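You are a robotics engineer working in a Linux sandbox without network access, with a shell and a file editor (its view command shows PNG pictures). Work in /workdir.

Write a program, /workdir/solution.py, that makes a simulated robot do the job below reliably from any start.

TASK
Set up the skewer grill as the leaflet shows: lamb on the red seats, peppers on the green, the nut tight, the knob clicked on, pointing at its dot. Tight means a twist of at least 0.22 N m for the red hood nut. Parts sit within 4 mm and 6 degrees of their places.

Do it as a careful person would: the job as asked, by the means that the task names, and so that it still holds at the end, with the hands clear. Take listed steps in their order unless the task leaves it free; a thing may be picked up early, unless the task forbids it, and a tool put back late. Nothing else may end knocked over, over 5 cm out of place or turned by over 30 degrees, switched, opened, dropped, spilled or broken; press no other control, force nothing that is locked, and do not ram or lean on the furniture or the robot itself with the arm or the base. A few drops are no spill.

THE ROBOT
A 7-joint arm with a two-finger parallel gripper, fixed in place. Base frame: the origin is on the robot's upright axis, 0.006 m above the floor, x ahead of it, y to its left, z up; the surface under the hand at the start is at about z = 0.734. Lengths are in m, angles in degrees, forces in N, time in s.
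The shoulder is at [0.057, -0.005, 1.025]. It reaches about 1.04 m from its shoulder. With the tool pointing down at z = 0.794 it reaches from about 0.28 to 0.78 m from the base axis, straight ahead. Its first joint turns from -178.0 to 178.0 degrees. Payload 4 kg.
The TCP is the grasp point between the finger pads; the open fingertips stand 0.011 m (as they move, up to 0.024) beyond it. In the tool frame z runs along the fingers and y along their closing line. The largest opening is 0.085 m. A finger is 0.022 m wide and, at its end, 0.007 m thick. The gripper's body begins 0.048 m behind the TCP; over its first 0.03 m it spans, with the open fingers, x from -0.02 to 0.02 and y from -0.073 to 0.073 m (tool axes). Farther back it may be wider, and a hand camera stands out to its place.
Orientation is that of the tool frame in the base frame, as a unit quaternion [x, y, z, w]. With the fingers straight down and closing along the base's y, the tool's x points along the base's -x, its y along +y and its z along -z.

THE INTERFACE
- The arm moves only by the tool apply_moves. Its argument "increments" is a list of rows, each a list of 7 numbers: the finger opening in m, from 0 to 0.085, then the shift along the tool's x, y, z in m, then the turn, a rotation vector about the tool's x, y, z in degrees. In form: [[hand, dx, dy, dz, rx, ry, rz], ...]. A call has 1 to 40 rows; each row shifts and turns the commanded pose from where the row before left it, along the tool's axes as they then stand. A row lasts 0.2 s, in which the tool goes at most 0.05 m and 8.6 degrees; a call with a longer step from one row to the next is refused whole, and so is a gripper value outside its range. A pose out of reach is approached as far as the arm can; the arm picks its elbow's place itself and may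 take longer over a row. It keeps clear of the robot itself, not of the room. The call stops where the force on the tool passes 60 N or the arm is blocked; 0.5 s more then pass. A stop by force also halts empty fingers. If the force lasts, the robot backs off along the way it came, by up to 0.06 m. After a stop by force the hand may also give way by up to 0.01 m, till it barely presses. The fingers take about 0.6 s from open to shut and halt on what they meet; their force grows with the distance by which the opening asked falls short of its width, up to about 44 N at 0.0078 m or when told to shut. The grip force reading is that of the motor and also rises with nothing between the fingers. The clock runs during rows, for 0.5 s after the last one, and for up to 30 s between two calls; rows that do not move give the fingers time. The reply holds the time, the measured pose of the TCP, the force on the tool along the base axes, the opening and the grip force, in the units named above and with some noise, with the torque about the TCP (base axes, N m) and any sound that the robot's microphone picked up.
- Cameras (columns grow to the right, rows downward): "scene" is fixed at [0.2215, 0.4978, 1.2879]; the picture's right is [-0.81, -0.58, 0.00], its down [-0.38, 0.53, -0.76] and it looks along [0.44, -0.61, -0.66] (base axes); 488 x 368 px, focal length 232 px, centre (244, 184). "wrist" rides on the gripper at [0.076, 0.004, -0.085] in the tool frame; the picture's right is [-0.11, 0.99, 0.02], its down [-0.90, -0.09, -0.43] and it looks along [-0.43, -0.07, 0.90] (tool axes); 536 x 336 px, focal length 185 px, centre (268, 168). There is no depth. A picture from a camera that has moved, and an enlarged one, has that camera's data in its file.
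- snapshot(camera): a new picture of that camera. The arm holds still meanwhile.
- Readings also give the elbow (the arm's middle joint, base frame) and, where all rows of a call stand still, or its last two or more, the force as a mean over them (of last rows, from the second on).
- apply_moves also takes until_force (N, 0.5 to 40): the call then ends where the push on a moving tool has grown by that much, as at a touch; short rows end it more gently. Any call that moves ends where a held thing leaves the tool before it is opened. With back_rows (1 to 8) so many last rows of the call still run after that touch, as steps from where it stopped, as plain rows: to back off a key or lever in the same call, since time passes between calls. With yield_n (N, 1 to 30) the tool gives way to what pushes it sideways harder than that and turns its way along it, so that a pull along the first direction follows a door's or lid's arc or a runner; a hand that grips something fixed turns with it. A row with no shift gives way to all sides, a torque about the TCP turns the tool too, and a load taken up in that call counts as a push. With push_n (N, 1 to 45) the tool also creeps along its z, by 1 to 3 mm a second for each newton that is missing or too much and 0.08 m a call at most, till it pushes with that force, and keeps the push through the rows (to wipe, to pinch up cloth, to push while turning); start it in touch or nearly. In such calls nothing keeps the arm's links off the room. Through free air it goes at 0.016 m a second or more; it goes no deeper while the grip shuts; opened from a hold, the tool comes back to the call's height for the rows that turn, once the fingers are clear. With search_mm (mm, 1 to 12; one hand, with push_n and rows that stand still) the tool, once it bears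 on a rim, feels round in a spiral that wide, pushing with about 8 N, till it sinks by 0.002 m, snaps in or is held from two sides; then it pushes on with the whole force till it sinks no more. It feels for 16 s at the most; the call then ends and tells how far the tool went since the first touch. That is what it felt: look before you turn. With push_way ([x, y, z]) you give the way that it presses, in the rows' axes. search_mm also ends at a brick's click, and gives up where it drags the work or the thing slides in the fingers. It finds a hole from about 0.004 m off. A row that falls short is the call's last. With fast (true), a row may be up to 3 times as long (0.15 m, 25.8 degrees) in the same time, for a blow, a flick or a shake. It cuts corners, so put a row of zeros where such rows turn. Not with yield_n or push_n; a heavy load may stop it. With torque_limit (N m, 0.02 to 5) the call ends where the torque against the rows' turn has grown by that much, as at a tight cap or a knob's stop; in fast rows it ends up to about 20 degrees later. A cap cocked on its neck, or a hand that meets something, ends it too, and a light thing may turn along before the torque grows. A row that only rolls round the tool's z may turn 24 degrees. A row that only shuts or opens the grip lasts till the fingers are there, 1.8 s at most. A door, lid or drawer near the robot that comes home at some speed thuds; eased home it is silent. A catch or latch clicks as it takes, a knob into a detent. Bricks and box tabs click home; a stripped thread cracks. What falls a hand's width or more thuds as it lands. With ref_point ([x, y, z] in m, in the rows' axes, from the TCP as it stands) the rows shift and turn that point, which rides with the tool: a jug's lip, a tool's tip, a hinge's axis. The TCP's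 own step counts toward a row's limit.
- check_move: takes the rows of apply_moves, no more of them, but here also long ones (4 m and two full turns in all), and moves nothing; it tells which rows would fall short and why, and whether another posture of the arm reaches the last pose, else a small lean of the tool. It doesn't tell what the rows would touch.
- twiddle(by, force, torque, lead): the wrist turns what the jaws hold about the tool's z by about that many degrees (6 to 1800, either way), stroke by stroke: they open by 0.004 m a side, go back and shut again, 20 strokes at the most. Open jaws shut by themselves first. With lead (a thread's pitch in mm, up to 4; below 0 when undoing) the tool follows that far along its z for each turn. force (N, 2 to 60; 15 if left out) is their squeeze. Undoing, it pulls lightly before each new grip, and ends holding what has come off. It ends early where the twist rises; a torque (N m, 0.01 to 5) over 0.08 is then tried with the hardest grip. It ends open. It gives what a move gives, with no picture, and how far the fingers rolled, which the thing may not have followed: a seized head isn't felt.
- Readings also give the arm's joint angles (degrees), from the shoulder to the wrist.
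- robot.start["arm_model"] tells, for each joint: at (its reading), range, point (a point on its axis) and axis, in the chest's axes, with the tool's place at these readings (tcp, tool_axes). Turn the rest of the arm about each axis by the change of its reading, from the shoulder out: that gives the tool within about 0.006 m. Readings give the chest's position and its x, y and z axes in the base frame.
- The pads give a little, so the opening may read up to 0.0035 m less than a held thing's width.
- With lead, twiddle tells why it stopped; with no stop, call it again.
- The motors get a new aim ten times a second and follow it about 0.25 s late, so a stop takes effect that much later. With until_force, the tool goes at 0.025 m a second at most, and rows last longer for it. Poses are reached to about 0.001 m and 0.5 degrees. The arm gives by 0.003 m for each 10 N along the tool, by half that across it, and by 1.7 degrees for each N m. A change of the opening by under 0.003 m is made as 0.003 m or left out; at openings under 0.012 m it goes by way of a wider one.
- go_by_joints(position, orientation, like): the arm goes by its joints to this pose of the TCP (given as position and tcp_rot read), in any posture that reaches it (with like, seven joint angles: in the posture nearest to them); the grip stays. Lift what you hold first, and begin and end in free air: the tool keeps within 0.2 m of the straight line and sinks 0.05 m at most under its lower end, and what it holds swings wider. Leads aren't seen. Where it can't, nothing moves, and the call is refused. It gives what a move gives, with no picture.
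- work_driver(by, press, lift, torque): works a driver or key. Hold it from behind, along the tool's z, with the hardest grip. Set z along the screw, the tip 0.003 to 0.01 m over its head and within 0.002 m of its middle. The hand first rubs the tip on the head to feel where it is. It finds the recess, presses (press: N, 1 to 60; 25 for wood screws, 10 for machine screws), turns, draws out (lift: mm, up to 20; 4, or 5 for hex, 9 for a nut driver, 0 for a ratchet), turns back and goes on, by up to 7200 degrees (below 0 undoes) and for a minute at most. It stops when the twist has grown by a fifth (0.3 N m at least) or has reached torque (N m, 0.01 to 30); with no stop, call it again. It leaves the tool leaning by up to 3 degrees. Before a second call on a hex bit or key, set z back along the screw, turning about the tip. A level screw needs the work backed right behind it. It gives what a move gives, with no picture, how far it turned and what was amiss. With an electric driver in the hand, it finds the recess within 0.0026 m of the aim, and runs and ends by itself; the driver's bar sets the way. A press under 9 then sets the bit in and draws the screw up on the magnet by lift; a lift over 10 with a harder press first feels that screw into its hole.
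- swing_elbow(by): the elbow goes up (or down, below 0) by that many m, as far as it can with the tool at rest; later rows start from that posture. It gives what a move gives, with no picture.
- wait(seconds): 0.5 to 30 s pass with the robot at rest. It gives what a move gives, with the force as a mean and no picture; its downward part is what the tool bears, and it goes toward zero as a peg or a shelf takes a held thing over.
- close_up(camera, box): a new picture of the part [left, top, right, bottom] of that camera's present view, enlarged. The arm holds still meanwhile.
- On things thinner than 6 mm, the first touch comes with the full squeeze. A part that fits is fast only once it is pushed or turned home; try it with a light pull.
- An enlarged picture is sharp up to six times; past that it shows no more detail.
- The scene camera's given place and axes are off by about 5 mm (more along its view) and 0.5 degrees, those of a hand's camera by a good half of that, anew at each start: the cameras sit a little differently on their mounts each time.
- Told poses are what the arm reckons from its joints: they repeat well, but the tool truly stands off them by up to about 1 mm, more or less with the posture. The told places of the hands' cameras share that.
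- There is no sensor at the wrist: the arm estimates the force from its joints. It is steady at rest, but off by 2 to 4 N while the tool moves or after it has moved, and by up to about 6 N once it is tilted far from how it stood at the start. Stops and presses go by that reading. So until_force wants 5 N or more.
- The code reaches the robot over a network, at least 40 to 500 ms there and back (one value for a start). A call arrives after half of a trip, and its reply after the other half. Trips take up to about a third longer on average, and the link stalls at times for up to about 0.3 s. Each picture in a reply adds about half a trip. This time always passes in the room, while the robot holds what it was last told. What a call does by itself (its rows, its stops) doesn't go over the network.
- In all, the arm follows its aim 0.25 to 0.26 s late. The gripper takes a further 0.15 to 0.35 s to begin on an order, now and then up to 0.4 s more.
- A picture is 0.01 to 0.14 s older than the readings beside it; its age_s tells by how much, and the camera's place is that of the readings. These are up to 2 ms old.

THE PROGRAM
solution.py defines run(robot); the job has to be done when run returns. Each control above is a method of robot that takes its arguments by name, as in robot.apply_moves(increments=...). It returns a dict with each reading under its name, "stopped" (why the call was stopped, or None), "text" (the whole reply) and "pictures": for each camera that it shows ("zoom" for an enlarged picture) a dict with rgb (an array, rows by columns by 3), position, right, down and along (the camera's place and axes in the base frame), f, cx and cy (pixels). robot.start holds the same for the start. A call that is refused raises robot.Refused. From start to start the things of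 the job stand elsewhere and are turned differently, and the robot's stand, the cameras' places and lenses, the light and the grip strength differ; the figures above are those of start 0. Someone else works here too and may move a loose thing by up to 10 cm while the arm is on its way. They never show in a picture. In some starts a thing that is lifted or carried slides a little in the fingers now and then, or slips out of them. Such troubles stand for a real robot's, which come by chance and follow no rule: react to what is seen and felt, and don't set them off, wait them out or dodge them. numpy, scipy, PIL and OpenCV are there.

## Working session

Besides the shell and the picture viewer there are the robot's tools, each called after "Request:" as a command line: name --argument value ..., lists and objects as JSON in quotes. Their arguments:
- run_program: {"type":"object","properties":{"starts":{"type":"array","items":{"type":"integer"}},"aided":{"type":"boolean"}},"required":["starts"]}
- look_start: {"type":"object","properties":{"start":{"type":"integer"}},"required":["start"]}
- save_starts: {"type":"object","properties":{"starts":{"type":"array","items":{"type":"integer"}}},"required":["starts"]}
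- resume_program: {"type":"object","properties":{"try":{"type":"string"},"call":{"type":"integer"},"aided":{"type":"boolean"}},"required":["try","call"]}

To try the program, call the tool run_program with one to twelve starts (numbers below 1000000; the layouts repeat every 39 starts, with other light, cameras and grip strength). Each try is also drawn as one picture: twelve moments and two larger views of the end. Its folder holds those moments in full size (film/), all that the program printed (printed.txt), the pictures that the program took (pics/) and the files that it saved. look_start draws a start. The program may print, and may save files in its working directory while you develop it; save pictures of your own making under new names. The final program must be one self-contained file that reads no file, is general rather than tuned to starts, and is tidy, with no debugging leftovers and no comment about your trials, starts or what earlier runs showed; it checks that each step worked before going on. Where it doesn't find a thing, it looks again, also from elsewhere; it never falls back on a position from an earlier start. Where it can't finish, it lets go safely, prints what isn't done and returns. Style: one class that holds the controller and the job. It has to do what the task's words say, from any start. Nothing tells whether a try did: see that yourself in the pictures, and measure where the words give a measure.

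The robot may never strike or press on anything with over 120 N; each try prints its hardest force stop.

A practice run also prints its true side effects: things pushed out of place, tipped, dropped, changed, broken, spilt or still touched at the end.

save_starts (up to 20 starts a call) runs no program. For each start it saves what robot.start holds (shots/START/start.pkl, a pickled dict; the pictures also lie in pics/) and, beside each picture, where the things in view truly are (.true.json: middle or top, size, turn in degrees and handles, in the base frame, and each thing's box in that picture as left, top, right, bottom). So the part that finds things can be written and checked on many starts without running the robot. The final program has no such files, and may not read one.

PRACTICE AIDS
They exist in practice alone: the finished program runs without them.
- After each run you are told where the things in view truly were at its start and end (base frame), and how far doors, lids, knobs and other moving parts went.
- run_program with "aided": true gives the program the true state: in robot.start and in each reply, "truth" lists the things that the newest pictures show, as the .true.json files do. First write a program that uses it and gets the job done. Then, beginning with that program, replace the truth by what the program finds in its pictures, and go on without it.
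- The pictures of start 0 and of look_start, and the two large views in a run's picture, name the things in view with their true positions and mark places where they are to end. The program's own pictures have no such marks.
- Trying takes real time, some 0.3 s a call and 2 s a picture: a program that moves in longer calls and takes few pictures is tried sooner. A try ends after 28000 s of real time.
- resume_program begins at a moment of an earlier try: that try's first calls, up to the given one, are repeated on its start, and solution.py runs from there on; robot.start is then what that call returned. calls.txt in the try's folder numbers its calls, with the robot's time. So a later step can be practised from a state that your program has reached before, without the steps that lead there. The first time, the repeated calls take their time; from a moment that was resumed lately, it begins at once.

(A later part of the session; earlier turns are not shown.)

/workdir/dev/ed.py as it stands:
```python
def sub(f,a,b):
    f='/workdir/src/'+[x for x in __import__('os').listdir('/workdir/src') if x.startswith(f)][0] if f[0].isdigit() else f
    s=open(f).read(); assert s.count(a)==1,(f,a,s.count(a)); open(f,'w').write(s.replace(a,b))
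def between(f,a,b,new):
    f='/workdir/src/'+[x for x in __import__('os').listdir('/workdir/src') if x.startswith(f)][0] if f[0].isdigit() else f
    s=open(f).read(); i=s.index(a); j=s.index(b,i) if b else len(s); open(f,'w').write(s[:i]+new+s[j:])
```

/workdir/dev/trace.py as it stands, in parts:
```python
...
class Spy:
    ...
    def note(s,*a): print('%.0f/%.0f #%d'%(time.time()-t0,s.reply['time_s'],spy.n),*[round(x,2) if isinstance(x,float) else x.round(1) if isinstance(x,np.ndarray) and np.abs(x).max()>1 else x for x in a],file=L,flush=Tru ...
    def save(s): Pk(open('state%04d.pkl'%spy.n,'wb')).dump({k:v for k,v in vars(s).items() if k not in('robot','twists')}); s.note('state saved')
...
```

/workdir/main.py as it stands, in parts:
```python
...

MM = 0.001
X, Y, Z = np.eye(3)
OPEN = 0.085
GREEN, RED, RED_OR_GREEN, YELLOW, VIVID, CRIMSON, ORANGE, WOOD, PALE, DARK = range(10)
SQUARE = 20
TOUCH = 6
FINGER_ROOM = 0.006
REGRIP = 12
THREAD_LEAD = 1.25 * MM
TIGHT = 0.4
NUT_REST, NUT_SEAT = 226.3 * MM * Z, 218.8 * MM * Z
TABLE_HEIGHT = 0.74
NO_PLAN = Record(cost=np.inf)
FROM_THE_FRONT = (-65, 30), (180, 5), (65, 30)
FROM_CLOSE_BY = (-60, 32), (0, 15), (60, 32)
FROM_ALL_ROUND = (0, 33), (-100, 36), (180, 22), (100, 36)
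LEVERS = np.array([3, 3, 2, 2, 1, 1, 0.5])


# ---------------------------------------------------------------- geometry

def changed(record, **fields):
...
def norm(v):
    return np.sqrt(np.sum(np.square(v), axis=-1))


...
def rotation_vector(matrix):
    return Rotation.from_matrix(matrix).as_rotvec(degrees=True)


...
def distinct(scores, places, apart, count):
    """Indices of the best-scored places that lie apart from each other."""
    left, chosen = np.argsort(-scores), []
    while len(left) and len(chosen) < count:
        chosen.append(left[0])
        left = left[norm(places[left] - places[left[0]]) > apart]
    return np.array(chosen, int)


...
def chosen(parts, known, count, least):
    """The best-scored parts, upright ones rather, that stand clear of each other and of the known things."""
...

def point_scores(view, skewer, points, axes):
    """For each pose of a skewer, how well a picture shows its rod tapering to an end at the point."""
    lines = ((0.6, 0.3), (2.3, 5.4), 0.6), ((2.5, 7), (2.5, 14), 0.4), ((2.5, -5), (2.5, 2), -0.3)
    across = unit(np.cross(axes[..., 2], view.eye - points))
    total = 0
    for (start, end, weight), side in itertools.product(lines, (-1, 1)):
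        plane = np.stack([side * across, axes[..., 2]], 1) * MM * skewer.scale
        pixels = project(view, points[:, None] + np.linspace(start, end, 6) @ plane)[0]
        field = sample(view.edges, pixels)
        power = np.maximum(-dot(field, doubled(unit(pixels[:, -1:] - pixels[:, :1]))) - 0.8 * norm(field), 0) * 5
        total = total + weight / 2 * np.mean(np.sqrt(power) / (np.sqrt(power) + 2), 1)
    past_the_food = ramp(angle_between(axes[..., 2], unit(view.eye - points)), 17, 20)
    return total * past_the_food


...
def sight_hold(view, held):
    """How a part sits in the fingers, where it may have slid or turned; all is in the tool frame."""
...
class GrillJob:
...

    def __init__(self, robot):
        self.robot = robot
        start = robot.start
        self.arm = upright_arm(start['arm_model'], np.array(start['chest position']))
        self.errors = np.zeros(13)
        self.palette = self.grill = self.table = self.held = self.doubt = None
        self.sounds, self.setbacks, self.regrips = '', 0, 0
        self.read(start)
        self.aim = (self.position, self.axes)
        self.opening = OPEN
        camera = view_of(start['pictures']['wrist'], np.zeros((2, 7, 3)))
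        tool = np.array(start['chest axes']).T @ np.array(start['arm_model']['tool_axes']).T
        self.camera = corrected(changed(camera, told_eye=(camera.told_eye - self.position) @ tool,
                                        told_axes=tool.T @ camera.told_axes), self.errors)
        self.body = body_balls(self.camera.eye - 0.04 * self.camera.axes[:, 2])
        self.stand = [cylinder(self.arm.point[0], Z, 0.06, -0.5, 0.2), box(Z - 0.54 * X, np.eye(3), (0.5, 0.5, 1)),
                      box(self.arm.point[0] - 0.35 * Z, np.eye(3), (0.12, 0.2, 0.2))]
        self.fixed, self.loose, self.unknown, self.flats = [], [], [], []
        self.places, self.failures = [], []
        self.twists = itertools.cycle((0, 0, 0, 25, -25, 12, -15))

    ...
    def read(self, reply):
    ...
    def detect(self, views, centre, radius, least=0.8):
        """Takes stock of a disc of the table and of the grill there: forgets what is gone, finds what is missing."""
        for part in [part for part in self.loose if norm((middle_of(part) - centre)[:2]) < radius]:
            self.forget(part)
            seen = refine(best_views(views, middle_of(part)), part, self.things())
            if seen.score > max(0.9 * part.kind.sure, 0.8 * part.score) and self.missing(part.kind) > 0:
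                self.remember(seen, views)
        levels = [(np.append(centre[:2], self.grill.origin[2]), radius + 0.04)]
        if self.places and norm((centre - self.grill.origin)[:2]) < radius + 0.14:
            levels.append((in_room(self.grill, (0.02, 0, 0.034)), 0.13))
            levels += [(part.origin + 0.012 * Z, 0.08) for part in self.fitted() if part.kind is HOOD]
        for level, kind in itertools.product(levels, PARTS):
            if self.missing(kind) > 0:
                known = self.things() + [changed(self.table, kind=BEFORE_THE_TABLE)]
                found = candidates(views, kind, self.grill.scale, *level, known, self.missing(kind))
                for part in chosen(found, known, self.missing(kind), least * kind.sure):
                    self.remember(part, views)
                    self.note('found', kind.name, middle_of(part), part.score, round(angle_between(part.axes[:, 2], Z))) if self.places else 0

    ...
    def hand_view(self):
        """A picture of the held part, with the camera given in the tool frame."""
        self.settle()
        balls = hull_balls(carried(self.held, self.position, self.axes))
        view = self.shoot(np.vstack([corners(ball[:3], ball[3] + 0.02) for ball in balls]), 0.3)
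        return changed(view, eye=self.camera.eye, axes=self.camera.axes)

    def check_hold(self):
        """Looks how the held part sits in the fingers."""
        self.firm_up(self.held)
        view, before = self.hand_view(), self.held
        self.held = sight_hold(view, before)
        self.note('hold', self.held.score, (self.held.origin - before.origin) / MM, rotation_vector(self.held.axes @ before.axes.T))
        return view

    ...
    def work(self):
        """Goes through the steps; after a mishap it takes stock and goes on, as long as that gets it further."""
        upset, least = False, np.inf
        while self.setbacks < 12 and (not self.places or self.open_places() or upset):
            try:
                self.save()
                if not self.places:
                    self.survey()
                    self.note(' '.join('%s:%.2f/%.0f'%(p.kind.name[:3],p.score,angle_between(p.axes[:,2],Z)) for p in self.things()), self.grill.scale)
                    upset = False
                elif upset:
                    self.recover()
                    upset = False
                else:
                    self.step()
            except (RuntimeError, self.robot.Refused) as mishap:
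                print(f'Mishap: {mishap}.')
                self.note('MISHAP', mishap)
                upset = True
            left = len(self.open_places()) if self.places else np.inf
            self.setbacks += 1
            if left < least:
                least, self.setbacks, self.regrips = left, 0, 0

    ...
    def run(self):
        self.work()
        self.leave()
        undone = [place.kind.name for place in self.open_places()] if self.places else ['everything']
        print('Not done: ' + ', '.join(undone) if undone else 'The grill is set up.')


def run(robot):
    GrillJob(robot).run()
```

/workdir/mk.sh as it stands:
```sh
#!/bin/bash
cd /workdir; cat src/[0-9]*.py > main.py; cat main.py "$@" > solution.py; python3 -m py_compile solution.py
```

```bash
cd /workdir && python - <<'E'
exec(open('dev/ed.py').read())
sub('70',"""        view, before = self.hand_view(), self.held
        self.held = sight_hold(view, before)
        self.note('hold', self.held.score, (self.held.origin - before.origin) / MM, rotation_vector(self.held.axes @ before.axes.T))
""","""        view = self.hand_view()
        before = self.held  # self.note(
        self.held = sight_hold(view, self.held)
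        self.note('hold', self.held.score, (self.held.origin - before.origin) / MM, rotation_vector(self.held.axes @ before.axes.T))
""")
sub('45',"""    left, chosen = np.argsort(-scores), []
    while len(left) and len(chosen) < count:
        chosen.append(left[0])
        left = left[norm(places[left] - places[left[0]]) > apart]
    return np.array(chosen, int)
""","""    left, kept = np.argsort(-scores), []
    while len(left) and len(kept) < count:
        kept.append(left[0])
        left = left[norm(places[left] - places[left[0]]) > apart]
    return np.array(kept, int)
""")
sub('45',"""


def point_scores(""","""

# ---------------------------------------------------------------- looking at a part from close by

def point_scores(""")
between('00',"MM = 0.001",None,'''MM = 0.001
X, Y, Z = np.eye(3)
GREEN, RED, RED_OR_GREEN, YELLOW, VIVID, CRIMSON, ORANGE, WOOD, PALE, DARK = range(10)
OPEN = 0.085                # the fingers' widest opening
FINGER_ROOM = 0.006         # left on each side of a part before it is gripped
TOUCH = 6                   # N, the force that counts as a touch
TIGHT = 0.4                 # N m, the twist asked for plus the noise of its reading
THREAD_LEAD = 1.25 * MM
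NUT_REST = 226.3 * MM * Z   # where the nut lies on its stud, in the grill's frame
NUT_SEAT = 218.8 * MM * Z   # where it bears on the hood
TABLE_HEIGHT = 0.74         # roughly; it serves only to aim the first pictures
SQUARE = 20                 # steps along the side of a square that is searched at once
REGRIP = 12                 # the planner's cost of laying a part down to grip it anew
LEVERS = np.array([3, 3, 2, 2, 1, 1, 0.5])  # how much each joint moves the hand
NO_PLAN = Record(cost=np.inf)

# Stances of the camera: azimuth from the robot's side, and lean from the upright.
FROM_THE_FRONT = (-65, 30), (180, 5), (65, 30)
FROM_CLOSE_BY = (-60, 32), (0, 15), (60, 32)
FROM_ALL_ROUND = (0, 33), (-100, 36), (180, 22), (100, 36)
''')
E
cat > final.py <<'E'
# release build: main.py without the development logging -> solution.py ; reports leftovers
import ast,re,subprocess,collections
subprocess.run('./mk.sh')
s=''.join(l for l in open('main.py') if 'self.note(' not in l and 'self.save()' not in l)
s=re.sub(r'\n{3,}(    # -{20})',r'\n\n\1',s); s=re.sub(r'\n+(# -{20})',r'\n\n\n\1',s); s=re.sub(r'\n{4,}','\n\n\n',s)
s=re.sub(r'\n{3,}(    def )',r'\n\n\1',s).rstrip()+'\n'
open('solution.py','w').write(s); t=ast.parse(s)
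loads=collections.Counter(n.id for n in ast.walk(t) if isinstance(n,ast.Name) and isinstance(n.ctx,ast.Load))
attrs=collections.Counter(n.attr for n in ast.walk(t) if isinstance(n,ast.Attribute) and isinstance(n.ctx,ast.Load))
for n in ast.walk(t):
    if isinstance(n,ast.FunctionDef):
        if not loads[n.name] and not attrs[n.name] and n.name!='__init__': print('unused def',n.name)
        used={m.id for m in ast.walk(n) if isinstance(m,ast.Name) and isinstance(m.ctx,ast.Load)}
        for v in {m.id for m in ast.walk(n) if isinstance(m,ast.Name)}|{a.arg for a in n.args.args}:
            if v not in used and v not in('_','self'): print('unused',v,'in',n.name)
for n in t.body:
    if isinstance(n,ast.Assign):
        for m in ast.walk(n.targets[0]):
            if isinstance(m,ast.Name) and not loads[m.id]: print('unused const',m.id)
L=s.split('\n'); print(len(L),'lines; over 120:',sum(len(l)>120 for l in L))
E
python final.py; awk 'length>120{print FILENAME": "FNR": "length}' src/*.py | wc -l
```

```text
2112 lines; over 120: 20
26
```

```bash
cd /workdir && awk 'length>120 && !/self.note/{print substr(FILENAME,5,2)":"$0}' src/*.py
```

```text
20:        name: getattr(view, name)[low[1]:high[1], low[0]:high[0]].copy() for name in ('rgb', 'edges', 'colours', 'free')})
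35:        name=name, colours=[seat_colour, VIVID], seat_colour=seat_colour, count=3, size=0.05, spacing=1.2 * MM, middle=70 * MM * Z,
35:        hull=[(3, 0, 31), (17, 31, 110), (6, 110, 150)], entry=27, squeeze=3.5 * MM, sure=0.45, rests=[(90, 15, [], [])],
35:    name='board', size=0.15, round=False, freedom=(1, 1, 0, 0, 0, 1), spacing=4 * MM, middle=np.array([-127, 0, 10]) * MM,
35:LAMB = skewer('lamb skewer', RED, [band(RED, 12, [35, 42, 49, 64, 70, 76, 90, 98, 106]), band(PALE, 13, [56.5, 82.5], 8)], VIVID)
35:           block((-14.5, -5.5, 10), (14.5, 5.5, 26), 'contour'), block((2.2, -1.6, 26.3), (13.2, 1.6, 26.4), 'contour')],
40:    return offsets[1:-1][best[1]] + np.clip(fine, -0.5, 0.5), (merit[best] > 0) * here[best] ** 2 / (here[best] ** 2 + 3)
45:    middle, axes, score = climb(kind, merit, random.choice(middles, tries), axes @ about(Z, random.uniform(0, 360, tries)),
45:                      lambda trial, view, points: project(corrected(view, trial[:13]), in_room(posed(trial), points))[0],
45:    bar = changed(knob, kind=changed(KNOB, shape=[changed(KNOB.shape[0], drawn=None)] + KNOB.shape[1:], spacing=0.7 * MM))
45:        seen = [refine(views, changed(bar, origin=knob.origin, axes=about(Z, spin) @ bar.axes), others, (0.7, 0.7, 1, 0, 0, 4))
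45:        part, play, pitches = pivoted(held, held.grip.height, shape=held.kind.shape[-1:]), np.array([1, 0.5, 1, 0, 0, 0]), [0]
50:    tcp = grip.height * part.scale * Z + grip.tool[:, 2] * (grip.depth * part.scale - fingertip(grip.width * part.scale))
50:        gaps = self.posture_clearance(np.nan_to_num(joints[:, posture, path]).reshape(-1, 7), self.body[:1], self.solids())
50:        pictures = [[self.robot.close_up(camera='wrist', box=[*map(float, at), *map(float, np.minimum(at + step, size))])
60:                    self.errors, self.grill = errors, changed(grill, score=np.median([seen.score for _, seen in sightings]))
60:            other.done and other.step > place.step and (other.kind is HOOD or norm((other.origin - place.origin)[:2]) < MM)
60:                                     by_edges(views, grill.kind, grill.scale, spread_over(grill.origin, 0.15, 0.1), poses, 5, 4)])
65:        costs = self.crowding(hold.width + 2 * FINGER_ROOM, stops, axes, place or part) + 3 * np.abs(axes[:, 2, 1]) + grip.cost
65:        spots = np.vstack([(spots + np.outer(inside > 0, 2 * plate.half[2] * Z))[np.abs(inside) > room / 2]] + self.flats)
```

```bash
cd /workdir && ls && awk 'length>120 && !/self.note/{print substr(FILENAME,5,2)":"FNR":"$0}' src/*.py
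```

```text
__pycache__
base.py
dev
dv.sh
final.py
lg
main.py
mk.sh
pics
runs
shots
solution.py
src
start0
tools.py
tx
v
20:29:        name: getattr(view, name)[low[1]:high[1], low[0]:high[0]].copy() for name in ('rgb', 'edges', 'colours', 'free')})
35:68:        name=name, colours=[seat_colour, VIVID], seat_colour=seat_colour, count=3, size=0.05, spacing=1.2 * MM, middle=70 * MM * Z,
35:74:        hull=[(3, 0, 31), (17, 31, 110), (6, 110, 150)], entry=27, squeeze=3.5 * MM, sure=0.45, rests=[(90, 15, [], [])],
35:97:    name='board', size=0.15, round=False, freedom=(1, 1, 0, 0, 0, 1), spacing=4 * MM, middle=np.array([-127, 0, 10]) * MM,
35:133:LAMB = skewer('lamb skewer', RED, [band(RED, 12, [35, 42, 49, 64, 70, 76, 90, 98, 106]), band(PALE, 13, [56.5, 82.5], 8)], VIVID)
35:150:           block((-14.5, -5.5, 10), (14.5, 5.5, 26), 'contour'), block((2.2, -1.6, 26.3), (13.2, 1.6, 26.4), 'contour')],
40:51:    return offsets[1:-1][best[1]] + np.clip(fine, -0.5, 0.5), (merit[best] > 0) * here[best] ** 2 / (here[best] ** 2 + 3)
45:152:    middle, axes, score = climb(kind, merit, random.choice(middles, tries), axes @ about(Z, random.uniform(0, 360, tries)),
45:298:                      lambda trial, view, points: project(corrected(view, trial[:13]), in_room(posed(trial), points))[0],
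45:372:    bar = changed(knob, kind=changed(KNOB, shape=[changed(KNOB.shape[0], drawn=None)] + KNOB.shape[1:], spacing=0.7 * MM))
45:374:        seen = [refine(views, changed(bar, origin=knob.origin, axes=about(Z, spin) @ bar.axes), others, (0.7, 0.7, 1, 0, 0, 4))
45:394:        part, play, pitches = pivoted(held, held.grip.height, shape=held.kind.shape[-1:]), np.array([1, 0.5, 1, 0, 0, 0]), [0]
50:17:    tcp = grip.height * part.scale * Z + grip.tool[:, 2] * (grip.depth * part.scale - fingertip(grip.width * part.scale))
50:240:        gaps = self.posture_clearance(np.nan_to_num(joints[:, posture, path]).reshape(-1, 7), self.body[:1], self.solids())
50:260:        pictures = [[self.robot.close_up(camera='wrist', box=[*map(float, at), *map(float, np.minimum(at + step, size))])
60:44:                    self.errors, self.grill = errors, changed(grill, score=np.median([seen.score for _, seen in sightings]))
60:158:            other.done and other.step > place.step and (other.kind is HOOD or norm((other.origin - place.origin)[:2]) < MM)
60:169:                                     by_edges(views, grill.kind, grill.scale, spread_over(grill.origin, 0.15, 0.1), poses, 5, 4)])
65:33:        costs = self.crowding(hold.width + 2 * FINGER_ROOM, stops, axes, place or part) + 3 * np.abs(axes[:, 2, 1]) + grip.cost
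65:61:        spots = np.vstack([(spots + np.outer(inside > 0, 2 * plate.half[2] * Z))[np.abs(inside) > room / 2]] + self.flats)
```

```bash
cd /workdir && cat final.py && cat dev/ed.py && wc -l src/*.py && grep -n "seat_colour" src/*.py
```

```text
# release build: main.py without the development logging -> solution.py ; reports leftovers
import ast,re,subprocess,collections
subprocess.run('./mk.sh')
s=''.join(l for l in open('main.py') if 'self.note(' not in l and 'self.save()' not in l)
s=re.sub(r'\n{3,}(    # -{20})',r'\n\n\1',s); s=re.sub(r'\n+(# -{20})',r'\n\n\n\1',s); s=re.sub(r'\n{4,}','\n\n\n',s)
s=re.sub(r'\n{3,}(    def )',r'\n\n\1',s).rstrip()+'\n'
open('solution.py','w').write(s); t=ast.parse(s)
loads=collections.Counter(n.id for n in ast.walk(t) if isinstance(n,ast.Name) and isinstance(n.ctx,ast.Load))
attrs=collections.Counter(n.attr for n in ast.walk(t) if isinstance(n,ast.Attribute) and isinstance(n.ctx,ast.Load))
for n in ast.walk(t):
    if isinstance(n,ast.FunctionDef):
        if not loads[n.name] and not attrs[n.name] and n.name!='__init__': print('unused def',n.name)
        used={m.id for m in ast.walk(n) if isinstance(m,ast.Name) and isinstance(m.ctx,ast.Load)}
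        for v in {m.id for m in ast.walk(n) if isinstance(m,ast.Name)}|{a.arg for a in n.args.args}:
            if v not in used and v not in('_','self'): print('unused',v,'in',n.name)
for n in t.body:
    if isinstance(n,ast.Assign):
        for m in ast.walk(n.targets[0]):
            if isinstance(m,ast.Name) and not loads[m.id]: print('unused const',m.id)
L=s.split('\n'); print(len(L),'lines; over 120:',sum(len(l)>120 for l in L))
def sub(f,a,b):
    f='/workdir/src/'+[x for x in __import__('os').listdir('/workdir/src') if x.startswith(f)][0] if f[0].isdigit() else f
    s=open(f).read(); assert s.count(a)==1,(f,a,s.count(a)); open(f,'w').write(s.replace(a,b))
def between(f,a,b,new):
    f='/workdir/src/'+[x for x in __import__('os').listdir('/workdir/src') if x.startswith(f)][0] if f[0].isdigit() else f
    s=open(f).read(); i=s.index(a); j=s.index(b,i) if b else len(s); open(f,'w').write(s[:i]+new+s[j:])
    37 src/00_head.py
   250 src/10_geometry.py
   117 src/20_pictures.py
    89 src/30_shapes.py
   163 src/35_parts.py
    96 src/40_fit.py
   403 src/45_search.py
   295 src/50_arm.py
   186 src/60_survey.py
   125 src/65_plan.py
   364 src/70_job.py
  2125 total
src/35_parts.py:66:def skewer(name, seat_colour, food, handle_colour):
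src/35_parts.py:68:        name=name, colours=[seat_colour, VIVID], seat_colour=seat_colour, count=3, size=0.05, spacing=1.2 * MM, middle=70 * MM * Z,
```

```bash
cd /workdir && sed -n 1,520p solution.py
```

```text
"""Sets up the skewer grill: cups, guard, skewers, hood, then nut and knob.

Every part is found by fitting a model of its shape to several pictures of the
hand camera, which is first calibrated on the grill. Grips and ways are planned
against a model of the hand and of all that was seen. Each step is checked by
sight or touch, and done again if it failed. Lengths are in metres and angles in
degrees; shapes are given at nominal size and scaled by the measured grill.
"""
import functools
import itertools
from types import SimpleNamespace as Record

import cv2
import numpy as np
from scipy import ndimage
from scipy.spatial.transform import Rotation

MM = 0.001
X, Y, Z = np.eye(3)
GREEN, RED, RED_OR_GREEN, YELLOW, VIVID, CRIMSON, ORANGE, WOOD, PALE, DARK = range(10)
OPEN = 0.085                # the fingers' widest opening
FINGER_ROOM = 0.006         # left on each side of a part before it is gripped
TOUCH = 6                   # N, the force that counts as a touch
TIGHT = 0.4                 # N m, the twist asked for plus the noise of its reading
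THREAD_LEAD = 1.25 * MM
NUT_REST = 226.3 * MM * Z   # where the nut lies on its stud, in the grill's frame
NUT_SEAT = 218.8 * MM * Z   # where it bears on the hood
TABLE_HEIGHT = 0.74         # roughly; it serves only to aim the first pictures
SQUARE = 20                 # steps along the side of a square that is searched at once
REGRIP = 12                 # the planner's cost of laying a part down to grip it anew
LEVERS = np.array([3, 3, 2, 2, 1, 1, 0.5])  # how much each joint moves the hand
NO_PLAN = Record(cost=np.inf)

# Stances of the camera: azimuth from the robot's side, and lean from the upright.
FROM_THE_FRONT = (-65, 30), (180, 5), (65, 30)
FROM_CLOSE_BY = (-60, 32), (0, 15), (60, 32)
FROM_ALL_ROUND = (0, 33), (-100, 36), (180, 22), (100, 36)


# ---------------------------------------------------------------- geometry

def changed(record, **fields):
    return Record(**{**vars(record), **fields})


def norm(v):
    return np.sqrt(np.sum(np.square(v), axis=-1))


def unit(v):
    return v / np.maximum(norm(v), 1e-12)[..., None]


def dot(a, b):
    return np.sum(a * b, axis=-1)


def apply(matrix, v):
    return np.einsum('...ij,...j->...i', matrix, v)


def transposed(matrix):
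    return np.swapaxes(matrix, -1, -2)


def wrap(angle):
    return (angle + 180) % 360 - 180


def rotation(vector):
    """Matrices of rotation vectors."""
    vector = np.asarray(vector, float)
    matrices = Rotation.from_rotvec(vector.reshape(-1, 3), degrees=True).as_matrix()
    return matrices.reshape(vector.shape + (3,))


def about(axis, angle):
    return rotation(axis * np.asarray(angle, float)[..., None])


def rotation_vector(matrix):
    return Rotation.from_matrix(matrix).as_rotvec(degrees=True)


def angle_between(a, b):
    return np.degrees(np.arccos(np.clip(dot(unit(a), unit(b)), -1, 1)))


def swing(a, b):
    """The shortest rotation that takes direction a to direction b."""
    return about(unit(np.cross(a, b)), angle_between(a, b))


def direction(azimuth, lean=90):
    """Unit vectors that lean from the upright towards an azimuth."""
    azimuth, lean = np.broadcast_arrays(np.radians(azimuth), np.radians(lean))
    return np.stack([np.sin(lean) * np.cos(azimuth), np.sin(lean) * np.sin(azimuth), np.cos(lean)], -1)


def azimuth_of(v):
    return np.degrees(np.arctan2(v[..., 1], v[..., 0]))


def frame(z, towards=(0.8, 0.59, 0.11)):
    """Axes with the given z, and with x as near as can be to 'towards'."""
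    z, towards = np.broadcast_arrays(unit(z), towards)
    y = unit(np.cross(z, towards))
    return np.stack([np.cross(y, z), y, z], -1)


def grid(*values):
    """All combinations of the values, one flat array for each."""
    return [g.ravel() for g in np.meshgrid(*values, indexing='ij')]


def box(centre, axes, half):
    return Record(centre=centre, axes=axes, half=np.array(half), round=False)


def cylinder(origin, axis, radius, low, high):
    return Record(centre=origin + axis * (low + high) / 2, axes=frame(axis),
                  half=np.array([radius, (high - low) / 2]), round=True)


def distance_to(solid, points):
    """Signed distance from points to a box or cylinder."""
    local = np.abs((points - solid.centre) @ solid.axes)
    if solid.round:
        local = np.stack([np.hypot(local[..., 0], local[..., 1]), local[..., 2]], -1)
    beyond = local - solid.half
    return norm(np.maximum(beyond, 0)) + np.minimum(beyond.max(-1), 0)


def clearance(balls, positions, axes, solids, enough=0.03):
    """For each pose, the gap between the solids and balls (x, y, z, radius) that ride on the pose."""
    gaps = np.full(len(positions), enough)
    cells = np.unique(np.floor(balls[:, :3] / 0.07 + 0.5), axis=0, return_inverse=True)[1].ravel()
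    for cell in range(cells.max() + 1):
        group = balls[cells == cell]
        middle = group[:, :3].mean(0)
        reach = np.max(norm(group[:, :3] - middle) + group[:, 3])
        middles = positions + axes @ middle
        for solid in solids:
            near = np.flatnonzero(distance_to(solid, middles) - reach < gaps)
            if len(near):
                points = positions[near, None] + group[:, :3] @ transposed(axes[near])
                gaps[near] = np.minimum(gaps[near], (distance_to(solid, points) - group[:, 3]).min(1))
    return gaps


def ball_row(start, end, radius):
    count = int(norm(np.subtract(end, start)) / max(radius, 0.005)) + 2
    return np.column_stack([np.linspace(start, end, count), np.full(count, radius)])


def fingertip(gap):
    """How far the fingertips stand beyond the TCP at an opening."""
    return np.sqrt(0.0572 ** 2 - (gap / 2 - 0.005) ** 2) - 0.0329


def finger_balls(gap):
    """The fingers and their links as balls in the tool frame."""
    tip, rows = fingertip(gap), []
    for side in (-1, 1):
        pad, back, joint, knuckle = side * (gap / 2 + np.array([0.0035, 0.010, 0.008, 0.025]))
        for x in (-1, -1 / 3, 1 / 3, 1):
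            rows.append(ball_row((x * 0.0078, pad, tip - 0.003), (x * 0.0078, pad, tip - 0.036), 0.0036))
        for x in (-1, 0, 1):
            rows += [ball_row((x * 0.004, back, tip - 0.011), (x * 0.004, back, tip - 0.04), 0.004),
                     ball_row((x * 0.013, joint, tip - 0.044), (x * 0.013, side * 0.013, -0.078), 0.007),
                     ball_row((x * 0.008, joint, tip - 0.044), (x * 0.008, knuckle, tip - 0.051), 0.007),
                     ball_row((x * 0.008, knuckle, tip - 0.051), (x * 0.008, side * 0.067, tip - 0.108), 0.007)]
    return np.vstack(rows)


def body_balls(camera_housing):
    """The palm, the wrist and what is mounted on them as balls in the tool frame."""
    rows = [ball_row((0, -0.015, -0.068), (0, 0.015, -0.068), 0.019),
            ball_row((0, -0.05, -0.095), (0, 0.05, -0.095), 0.02),
            ball_row((0, 0, -0.138), (0, 0, -0.31), 0.05),
            ball_row((0.04, 0, -0.15), camera_housing, 0.014),
            ball_row(camera_housing - 0.008 * Y, camera_housing + 0.008 * Y, 0.028),
            ball_row((0.072, -0.028, -0.198), (0.072, 0.028, -0.198), 0.033)]
    rows += [ball_row((-0.051, y, -0.112), (-0.051, y, -0.142), 0.017) for y in (-0.008, 0.008)]
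    return np.vstack(rows)


# ---------------------------------------------------------------- the arm

def link_motions(arm, joints):
    """Rotation and shift of each link against the arm's zero posture."""
    turned, shift, motions = np.eye(3), np.zeros(3), []
    for axis, point, angle in zip(arm.axis, arm.point, np.moveaxis(joints, -1, 0)):
        step = about(axis, angle)
        shift = shift + apply(turned, point - step @ point)
        turned = turned @ step
        motions.append((turned, shift))
    return motions


def upright_arm(model, chest):
    """The told arm model, brought to the zero posture and into the base frame."""
    arm = Record(axis=unit(np.array(model['axis'])), point=np.array(model['point']) + chest)
    axis, point = joint_lines(arm, -np.array(model['at']))
    turned, shift = link_motions(arm, -np.array(model['at']))[-1]
    limits = np.array(model['range'], float)
    limits[0], limits[1, 0] = (-95, 88), -6  # beyond these the arm comes near its stand's pole
    return Record(axis=axis, point=point, tcp=turned @ (np.array(model['tcp']) + chest) + shift,
                  tool=turned @ np.array(model['tool_axes']).T, limits=limits)


def forward(arm, joints):
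    """TCP, tool axes, elbow and wrist at joint angles."""
    motions = link_motions(arm, joints)
    elbow, wrist = (motions[j][0] @ arm.point[j] + motions[j][1] for j in (3, 5))
    turned, shift = motions[-1]
    return turned @ arm.tcp + shift, turned @ arm.tool, elbow, wrist


def joint_lines(arm, joints):
    """Direction of each joint's axis, and a point on it."""
    motions = link_motions(arm, joints)
    return (np.array([turned @ axis for (turned, _), axis in zip(motions, arm.axis)]),
            np.array([turned @ point + shift for (turned, shift), point in zip(motions, arm.point)]))


def arm_error(lines, zero_errors):
    """The rotation and shift by which the hand stands off its told pose, given the joints' zero errors."""
    turns = lines[0] * zero_errors[:, None]
    return rotation(turns.sum(0)), -np.radians(np.cross(turns, lines[1]).sum(0))


def inverse(arm, positions, axes, swivel):
    """Joint angles for tool poses with the third joint at 'swivel'; NaN where out of reach."""
    def wrist_at(angles):
        turned, shift = link_motions(arm, angles)[3]
        return turned @ arm.point[5] + shift

    wrist = positions + axes @ (arm.tool.T @ (arm.point[5] - arm.tcp))
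    upper, lower = arm.point[[3, 5], 2] - arm.point[[1, 3], 2]
    span = wrist - np.append(arm.point[0, :2], arm.point[1, 2])
    shoulder = wrist - span
    joints = np.zeros((len(wrist), 4))
    joints[:, 2] = swivel
    length = norm(span)
    for _ in range(6):
        cosine = (length ** 2 - upper ** 2 - lower ** 2) / (2 * upper * lower)
        joints[:, 3] = np.degrees(np.arccos(np.clip(cosine, -1, 1)))
        reached = wrist_at(joints) - shoulder
        ahead, aside = reached[:, 0], reached[:, 1]
        wanted = np.sqrt(np.maximum(norm(span[:, :2]) ** 2 - aside ** 2, 0))
        joints[:, 1] += np.degrees(np.arctan2(wanted, span[:, 2]) - np.arctan2(ahead, reached[:, 2]))
        length = length + norm(span) - norm(reached)
    joints[:, 0] = wrap(azimuth_of(span) - azimuth_of(wrist_at(joints) - shoulder))
    rest = transposed(link_motions(arm, joints)[3][0]) @ axes @ arm.tool.T
    hand = np.degrees([-np.arctan2(rest[:, 1, 2], rest[:, 0, 2]), np.arccos(np.clip(rest[:, 2, 2], -1, 1)),
                       -np.arctan2(rest[:, 2, 1], -rest[:, 2, 0])]).T
    missed = norm(wrist_at(joints) - wrist) > 0.002
    return np.where(missed[:, None], np.nan, np.hstack([joints, hand]))


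def nudged(arm, joints, position, axes):
    """The posture close to a given one, and of the same swivel, that comes nearest to a tool pose."""
    for _ in range(6):
        (tcp, tool, _, _), (axis, point) = forward(arm, joints), joint_lines(arm, joints)
        slopes = np.hstack([np.cross(axis, tcp - point), 0.1 * axis]) * (np.arange(7) != 2)[:, None]
        miss = np.append(position - tcp, 0.1 * np.radians(rotation_vector(axes @ tool.T)))
        joints = joints + np.degrees(slopes @ np.linalg.solve(slopes.T @ slopes + 0.004 * np.eye(6), miss))
        joints = np.clip(joints, arm.limits[:, 0] + [5, 5, 5, 22, 5, 5, 5], arm.limits[:, 1] - 5)
    return joints


def postures(arm, positions, axes):
    """Joint angles (postures x poses x 7) for several elbow places and both ways of the wrist."""
    joints = np.array([inverse(arm, positions, axes, swivel) for swivel in (0, -30, 30, -60, 60)])
    flipped = joints * [1, 1, 1, 1, 1, -1, 1] + [0, 0, 0, 0, 180, 0, 180]
    return np.concatenate([joints, wrap(flipped)])


def strain(arm, joints):
    """How awkward postures are; infinite at the joints' ends."""
    room = np.minimum(joints - arm.limits[:, 0], arm.limits[:, 1] - joints)
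    room[..., 3] = np.minimum(room[..., 3], (joints[..., 3] - 12) / 2)
    cost = (np.sum(np.maximum(1 - room / 22, 0) ** 2, -1) * 3 + np.abs(joints[..., 2]) / 100
            + (joints[..., 4] / 85) ** 4 + np.maximum(1 - np.abs(joints[..., 5]) / 25, 0) * 3
            + np.maximum(1 - room[..., 6] / 60, 0))
    return np.where(np.all(room > 5, -1), cost, np.inf)


# ---------------------------------------------------------------- pictures

def project(view, points):
    """Pixel (column, row) and depth of points."""
    local = (points - view.eye) @ view.axes
    depth = np.maximum(local[..., 2], 0.005)
    return view.middle + view.f * local[..., :2] / depth[..., None], depth


def corrected(view, errors):
    """A view whose camera is set right for the errors: its own shift (mm) and turn, and the joints' zeros."""
    turned, shift = arm_error(view.lines, errors[6:])
    return changed(view, eye=turned @ (view.told_eye + view.told_axes @ errors[:3] * MM) + shift,
                   axes=turned @ view.told_axes @ rotation(errors[3:6]))


def view_of(picture, lines):
    return Record(rgb=picture['rgb'], f=picture['f'], lines=lines,
                  middle=np.array([picture['cx'], picture['cy']]) - 0.5, told_eye=np.array(picture['position']),
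                  told_axes=np.array([picture[key] for key in ('right', 'down', 'along')]).T)


def cropped(view, points):
    """The part of a view that holds the points."""
    pixels, size = project(view, points)[0].astype(int), np.array(view.free.shape[::-1])
    low, high = np.clip(pixels.min(0), 0, size - 16), np.clip(pixels.max(0), 16, size)
    return changed(view, middle=view.middle - low, fields={}, **{
        name: getattr(view, name)[low[1]:high[1], low[0]:high[0]].copy() for name in ('rgb', 'edges', 'colours', 'free')})


def outside_balls(view, centres, radii):
    """Mask of the pixels that no ball covers."""
    mask = np.pad(np.ones(np.subtract(view.rgb.shape[:2], 2), np.uint8), 1)
    ways = centres - view.eye
    rims = centres[:, None] + (direction(np.arange(0, 360, 30)) @ transposed(frame(ways))) * radii[:, None, None]
    pixels, depth = project(view, rims)
    for polygon in pixels[depth.min(1) > 0.01]:
        cv2.fillConvexPoly(mask, np.round(polygon).astype(np.int32), 0)
    return mask


def joined(tiles, axis):
    """Tiles put side by side, their exposures matched at the seams."""
    gains = [1.0]
    for a, b in itertools.pairwise(tiles):
        gains.append(gains[-1] * np.median((np.take(a, [-2, -1], axis).mean((axis, 2)) + 1)
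                                           / (np.take(b, [0, 1], axis).mean((axis, 2)) + 1)))
    return np.concatenate([tile * np.float32(gain / max(gains)) for tile, gain in zip(tiles, gains)], axis)


def sample(image, pixels):
    """Values of an image between its pixels; zero outside."""
    flat = pixels.reshape(-1, 2).astype(np.float32)
    padded = np.pad(flat, ((0, 256 - len(flat) % 256), (0, 0))).reshape(-1, 256, 2)
    values = cv2.remap(image, padded, None, cv2.INTER_LINEAR).reshape((-1,) + image.shape[2:])
    return values[:len(flat)].reshape(pixels.shape[:-1] + image.shape[2:])


def edge_field(rgb, blur):
    """Edges as vectors: twice their normal's angle, and their squared slope against the noise."""
    smooth = cv2.GaussianBlur(np.sqrt(np.float32(rgb) / 255 + np.float32(0.03)), (0, 0), blur)
    dx, dy = (cv2.Scharr(smooth, cv2.CV_32F, *order, scale=1 / 32) for order in ((1, 0), (0, 1)))
    field = np.dstack([np.sum(dx * dx - dy * dy, -1), np.sum(2 * dx * dy, -1)])
    return field / np.float32(9 * np.percentile(norm(field[::4, ::4]), 35) + (0.004 / blur) ** 2)


def soft_edges(view, blur, pixels):
    """Edge directions at pixels, blurred by so many of them; of about unit length wherever an edge is distinct."""
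    level = max(round(2 * np.log2(blur)), 0)
    blur, step = 2 ** (level / 2), 2 ** (max(level - 1, 0) // 2)
    if level not in view.fields:
        field = view.edges if blur < 2 else edge_field(view.rgb, blur / 2)[::step, ::step]
        power = norm(field)
        field = field / (power + 1 + 0.3 * cv2.blur(power, (int(5 * blur / step) | 1,) * 2))[..., None]
        field = cv2.GaussianBlur(field, (0, 0), 0.6 * blur / step) * view.free[::step, ::step, None]
        view.fields[level] = np.int16(field * 1e4)
    return sample(view.fields[level], pixels / step) / np.float32(1e4)


def ramp(value, zero, one):
    return np.clip((value - zero) / (one - zero), 0, 1)


def hue_and_chroma(rgb):
    red, green, blue = np.moveaxis(rgb / rgb.sum(-1, keepdims=True), -1, 0)
    a, b = red - (green + blue) / 2, (green - blue) * 0.866
    return np.degrees(np.arctan2(b, a)), np.hypot(a, b)


def palette_of(view, table_points):
    """The colour cast, taken from the grey table, and the colour of the wooden board."""
    pixels = project(view, table_points)[0]
    rgb = sample(cv2.blur(np.float32(view.rgb), (3, 3)), pixels)[sample(view.free, pixels) > 0.9] + 3
    rgb = rgb[rgb.max(1) <= max(250, np.percentile(rgb.max(1), 50))]
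    white = np.median(rgb / rgb.mean(1, keepdims=True), 0)
    hue, chroma = hue_and_chroma(rgb / white)
    wooden = (chroma > 0.1) & (hue > 0) & (hue < 55)
    return Record(white=white, wood_hue=float(np.median(np.append(hue[wooden], 28))),
                  wood_chroma=float(np.median(np.append(chroma[wooden], 0.18))))


def classify(rgb, palette):
    """How well each pixel fits each of the colours GREEN to DARK, from 0 to 255."""
    rgb = (cv2.GaussianBlur(np.float32(rgb), (0, 0), 0.8) + 3) / palette.white
    hue, chroma = hue_and_chroma(rgb)
    light = rgb.mean(-1) / np.percentile(rgb.mean(-1), 70)
    tinted, from_wood = ramp(chroma, 0.05, 0.12), hue - palette.wood_hue
    vivid = ramp(chroma - palette.wood_chroma, 0.03, 0.11) * ramp(np.abs(hue - 15), 55, 45)
    green = tinted * ramp(np.abs(hue - 120), 55, 40)
    red = np.maximum(tinted * ramp(from_wood, -6, -13) * ramp(hue, -55, -40), vivid * ramp(hue, 32, 24))
    fits = [green, red, np.maximum(green, red), vivid * ramp(hue, 25, 33), vivid,
            red * ramp(hue, 22, 13), ramp(chroma, 0.08, 0.22) * ramp(hue, 5, 14) * ramp(hue, 65, 50),
            tinted * (1 - vivid) * ramp(np.abs(from_wood), 13, 7),
            ramp(chroma, 0.2, 0.06) * ramp(light, 0.2, 0.4), ramp(light, 0.8, 0.3)]
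    return np.dstack([cv2.GaussianBlur(np.uint8(255 * fit), (0, 0), 0.8) for fit in fits])


# ---------------------------------------------------------------- shapes and their outlines

def turned(profile, at=(0, 0, 0), drawn='creases'):
    """A piece turned about z. Its profile (radius, height; mm) runs with the material to its left.

    'drawn' tells which edges pictures show: all 'creases', the 'contour' alone, or None.
    """
    profile = np.array(profile) * MM
    along = unit(np.diff(profile, axis=0))
    radius, low, high = profile[:, 0].max(), profile[:, 1].min(), profile[:, 1].max()
    return Record(profile=profile, normals=along[:, ::-1] * [1, -1], at=np.array(at) * MM, drawn=drawn,
                  bounds=np.array([(-radius, -radius, low), (radius, radius, high)]))


def block(low, high, drawn='creases'):
    """A box-shaped piece between two corners (mm)."""
    half = np.subtract(high, low) * MM / 2
    return Record(profile=None, at=np.add(high, low) * MM / 2, drawn=drawn, bounds=np.array([-half, half]))


def stroke(start, end, outward, spacing):
    count = max(int(norm(end - start) / spacing + 0.5), 0)
    points = start + np.outer((np.arange(count) + 0.5) / max(count, 1), end - start)
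    return np.hstack([points, np.tile(np.append(unit(end - start), outward), (count, 1))])


def piece_edges(piece, eye, spacing):
    """Rows of point, tangent and outward normal along a piece's creases and silhouette."""
    rows = [np.zeros((0, 9))]
    if piece.profile is None:
        for i, (a, b) in itertools.product(range(3), itertools.product((-1, 1), repeat=2)):
            corner, along = np.roll([0, a, b], i), np.roll([1, 0, 0], i)
            rows.append(stroke(*np.array([corner - along, corner + along]) * piece.bounds[1], corner, spacing))
        return np.vstack(rows)
    for start, end, normal in zip(piece.profile, piece.profile[1:], piece.normals):
        across = normal[0] * norm(eye[:2])
        offset = normal @ start - normal[1] * eye[2]
        if abs(offset) < across:
            for side in (-1, 1):
                plane = np.array([direction(azimuth_of(eye) + side * np.degrees(np.arccos(offset / across))), Z])
                rows.append(stroke(start @ plane, end @ plane, normal @ plane, spacing))
    for (radius, height), before, after in zip(piece.profile[1:], piece.normals, piece.normals[1:]):
        if before @ after < 0.9:
            out = direction(np.linspace(0, 360, max(int(6.3 * radius / spacing), 6), endpoint=False))
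            lean = unit(before + after)
            rows.append(np.hstack([radius * out + height * Z, np.cross(Z, out), lean[0] * out + lean[1] * Z]))
    return np.vstack(rows)


def hidden_by(piece, points, eye, behind=0.0):
    """Whether a piece stands between the eye and points, or at most 'behind' them."""
    start, way = points - piece.at, unit(eye - points)
    steps = (piece.bounds[:, None] - start) / (way + 1e-12)
    enters, leaves = steps.min(0).max(1), steps.max(0).min(1)
    hidden = (enters < np.minimum(leaves, norm(eye - points))) & (leaves > -behind)
    if piece.profile is None or not hidden.any():
        return hidden
    start, way = start[hidden], way[hidden]
    first, span = piece.profile[:-1, None], np.diff(piece.profile, axis=0)[:, None]
    radial, axial = piece.normals.T[..., None]
    offset = dot(piece.normals[:, None], first) - axial * start[:, 2]
    a = radial ** 2 * dot(way[:, :2], way[:, :2]) - (axial * way[:, 2]) ** 2
    b = radial ** 2 * dot(way[:, :2], start[:, :2]) + offset * axial * way[:, 2]
    c = radial ** 2 * dot(start[:, :2], start[:, :2]) - offset ** 2
    root = np.sqrt(np.maximum(b * b - a * c, 0))
    steps = np.array([-b - root, -b + root]) / (a + 1e-15)
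    hits = start + steps[..., None] * way
    hits = np.stack([norm(hits[..., :2]), hits[..., 2]], -1) - first
    miss = norm(hits - span * np.clip(dot(hits, span) / dot(span, span), 0, 1)[..., None])
    hidden[hidden] = np.any((miss < 1e-6) & (steps > -behind), (0, 1))
    return hidden


def outline(shape, eye, spacing):
    """Points and tangents of a shape's edges that are seen from an eye in its own frame."""
    def lifted(edges):
        return edges[:, :3] + 0.2 * MM * edges[:, 6:]

    rows = []
    for piece in shape:
        if piece.drawn:
            edges = piece_edges(piece, eye - piece.at, spacing) + np.append(piece.at, np.zeros(6))
            rows.append(edges[~hidden_by(piece, lifted(edges), eye, 1.0)] if piece.drawn == 'contour' else edges)
    rows = np.vstack(rows)
    for piece in shape:
        rows = rows[~hidden_by(piece, lifted(rows), eye)]
    return rows[:, :3], rows[:, 3:6]


# ---------------------------------------------------------------- the things of the job

def band(colour, radius, heights, count=6, lean=90, at=(0, 0, 0)):
    """Spots of a colour round the z axis, as rows of point, normal and colour."""
    azimuth, height = grid(turns(count), heights)
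    azimuth = azimuth + 37 * height
    points = (radius * direction(azimuth) + np.outer(height, Z) + at) * MM
    return np.column_stack([points, direction(azimuth, lean), np.full(len(points), colour)])


def patch(colour, xs, ys, height):
    """Spots of a colour on a level face."""
    return np.column_stack(grid(np.multiply(xs, MM), np.multiply(ys, MM), height * MM, 0, 0, 1, colour))


def turns(count):
    return np.arange(count) * 360 / count


def rod(radius, low, high, **options):
    return turned([(0, low), (radius, low), (radius, high), (0, high)], **options)


def tube(inner, outer, low, high):
    return turned([(outer - 1, low), (outer, low), (outer, high), (inner, high), (inner, low), (outer - 1, low)])
```

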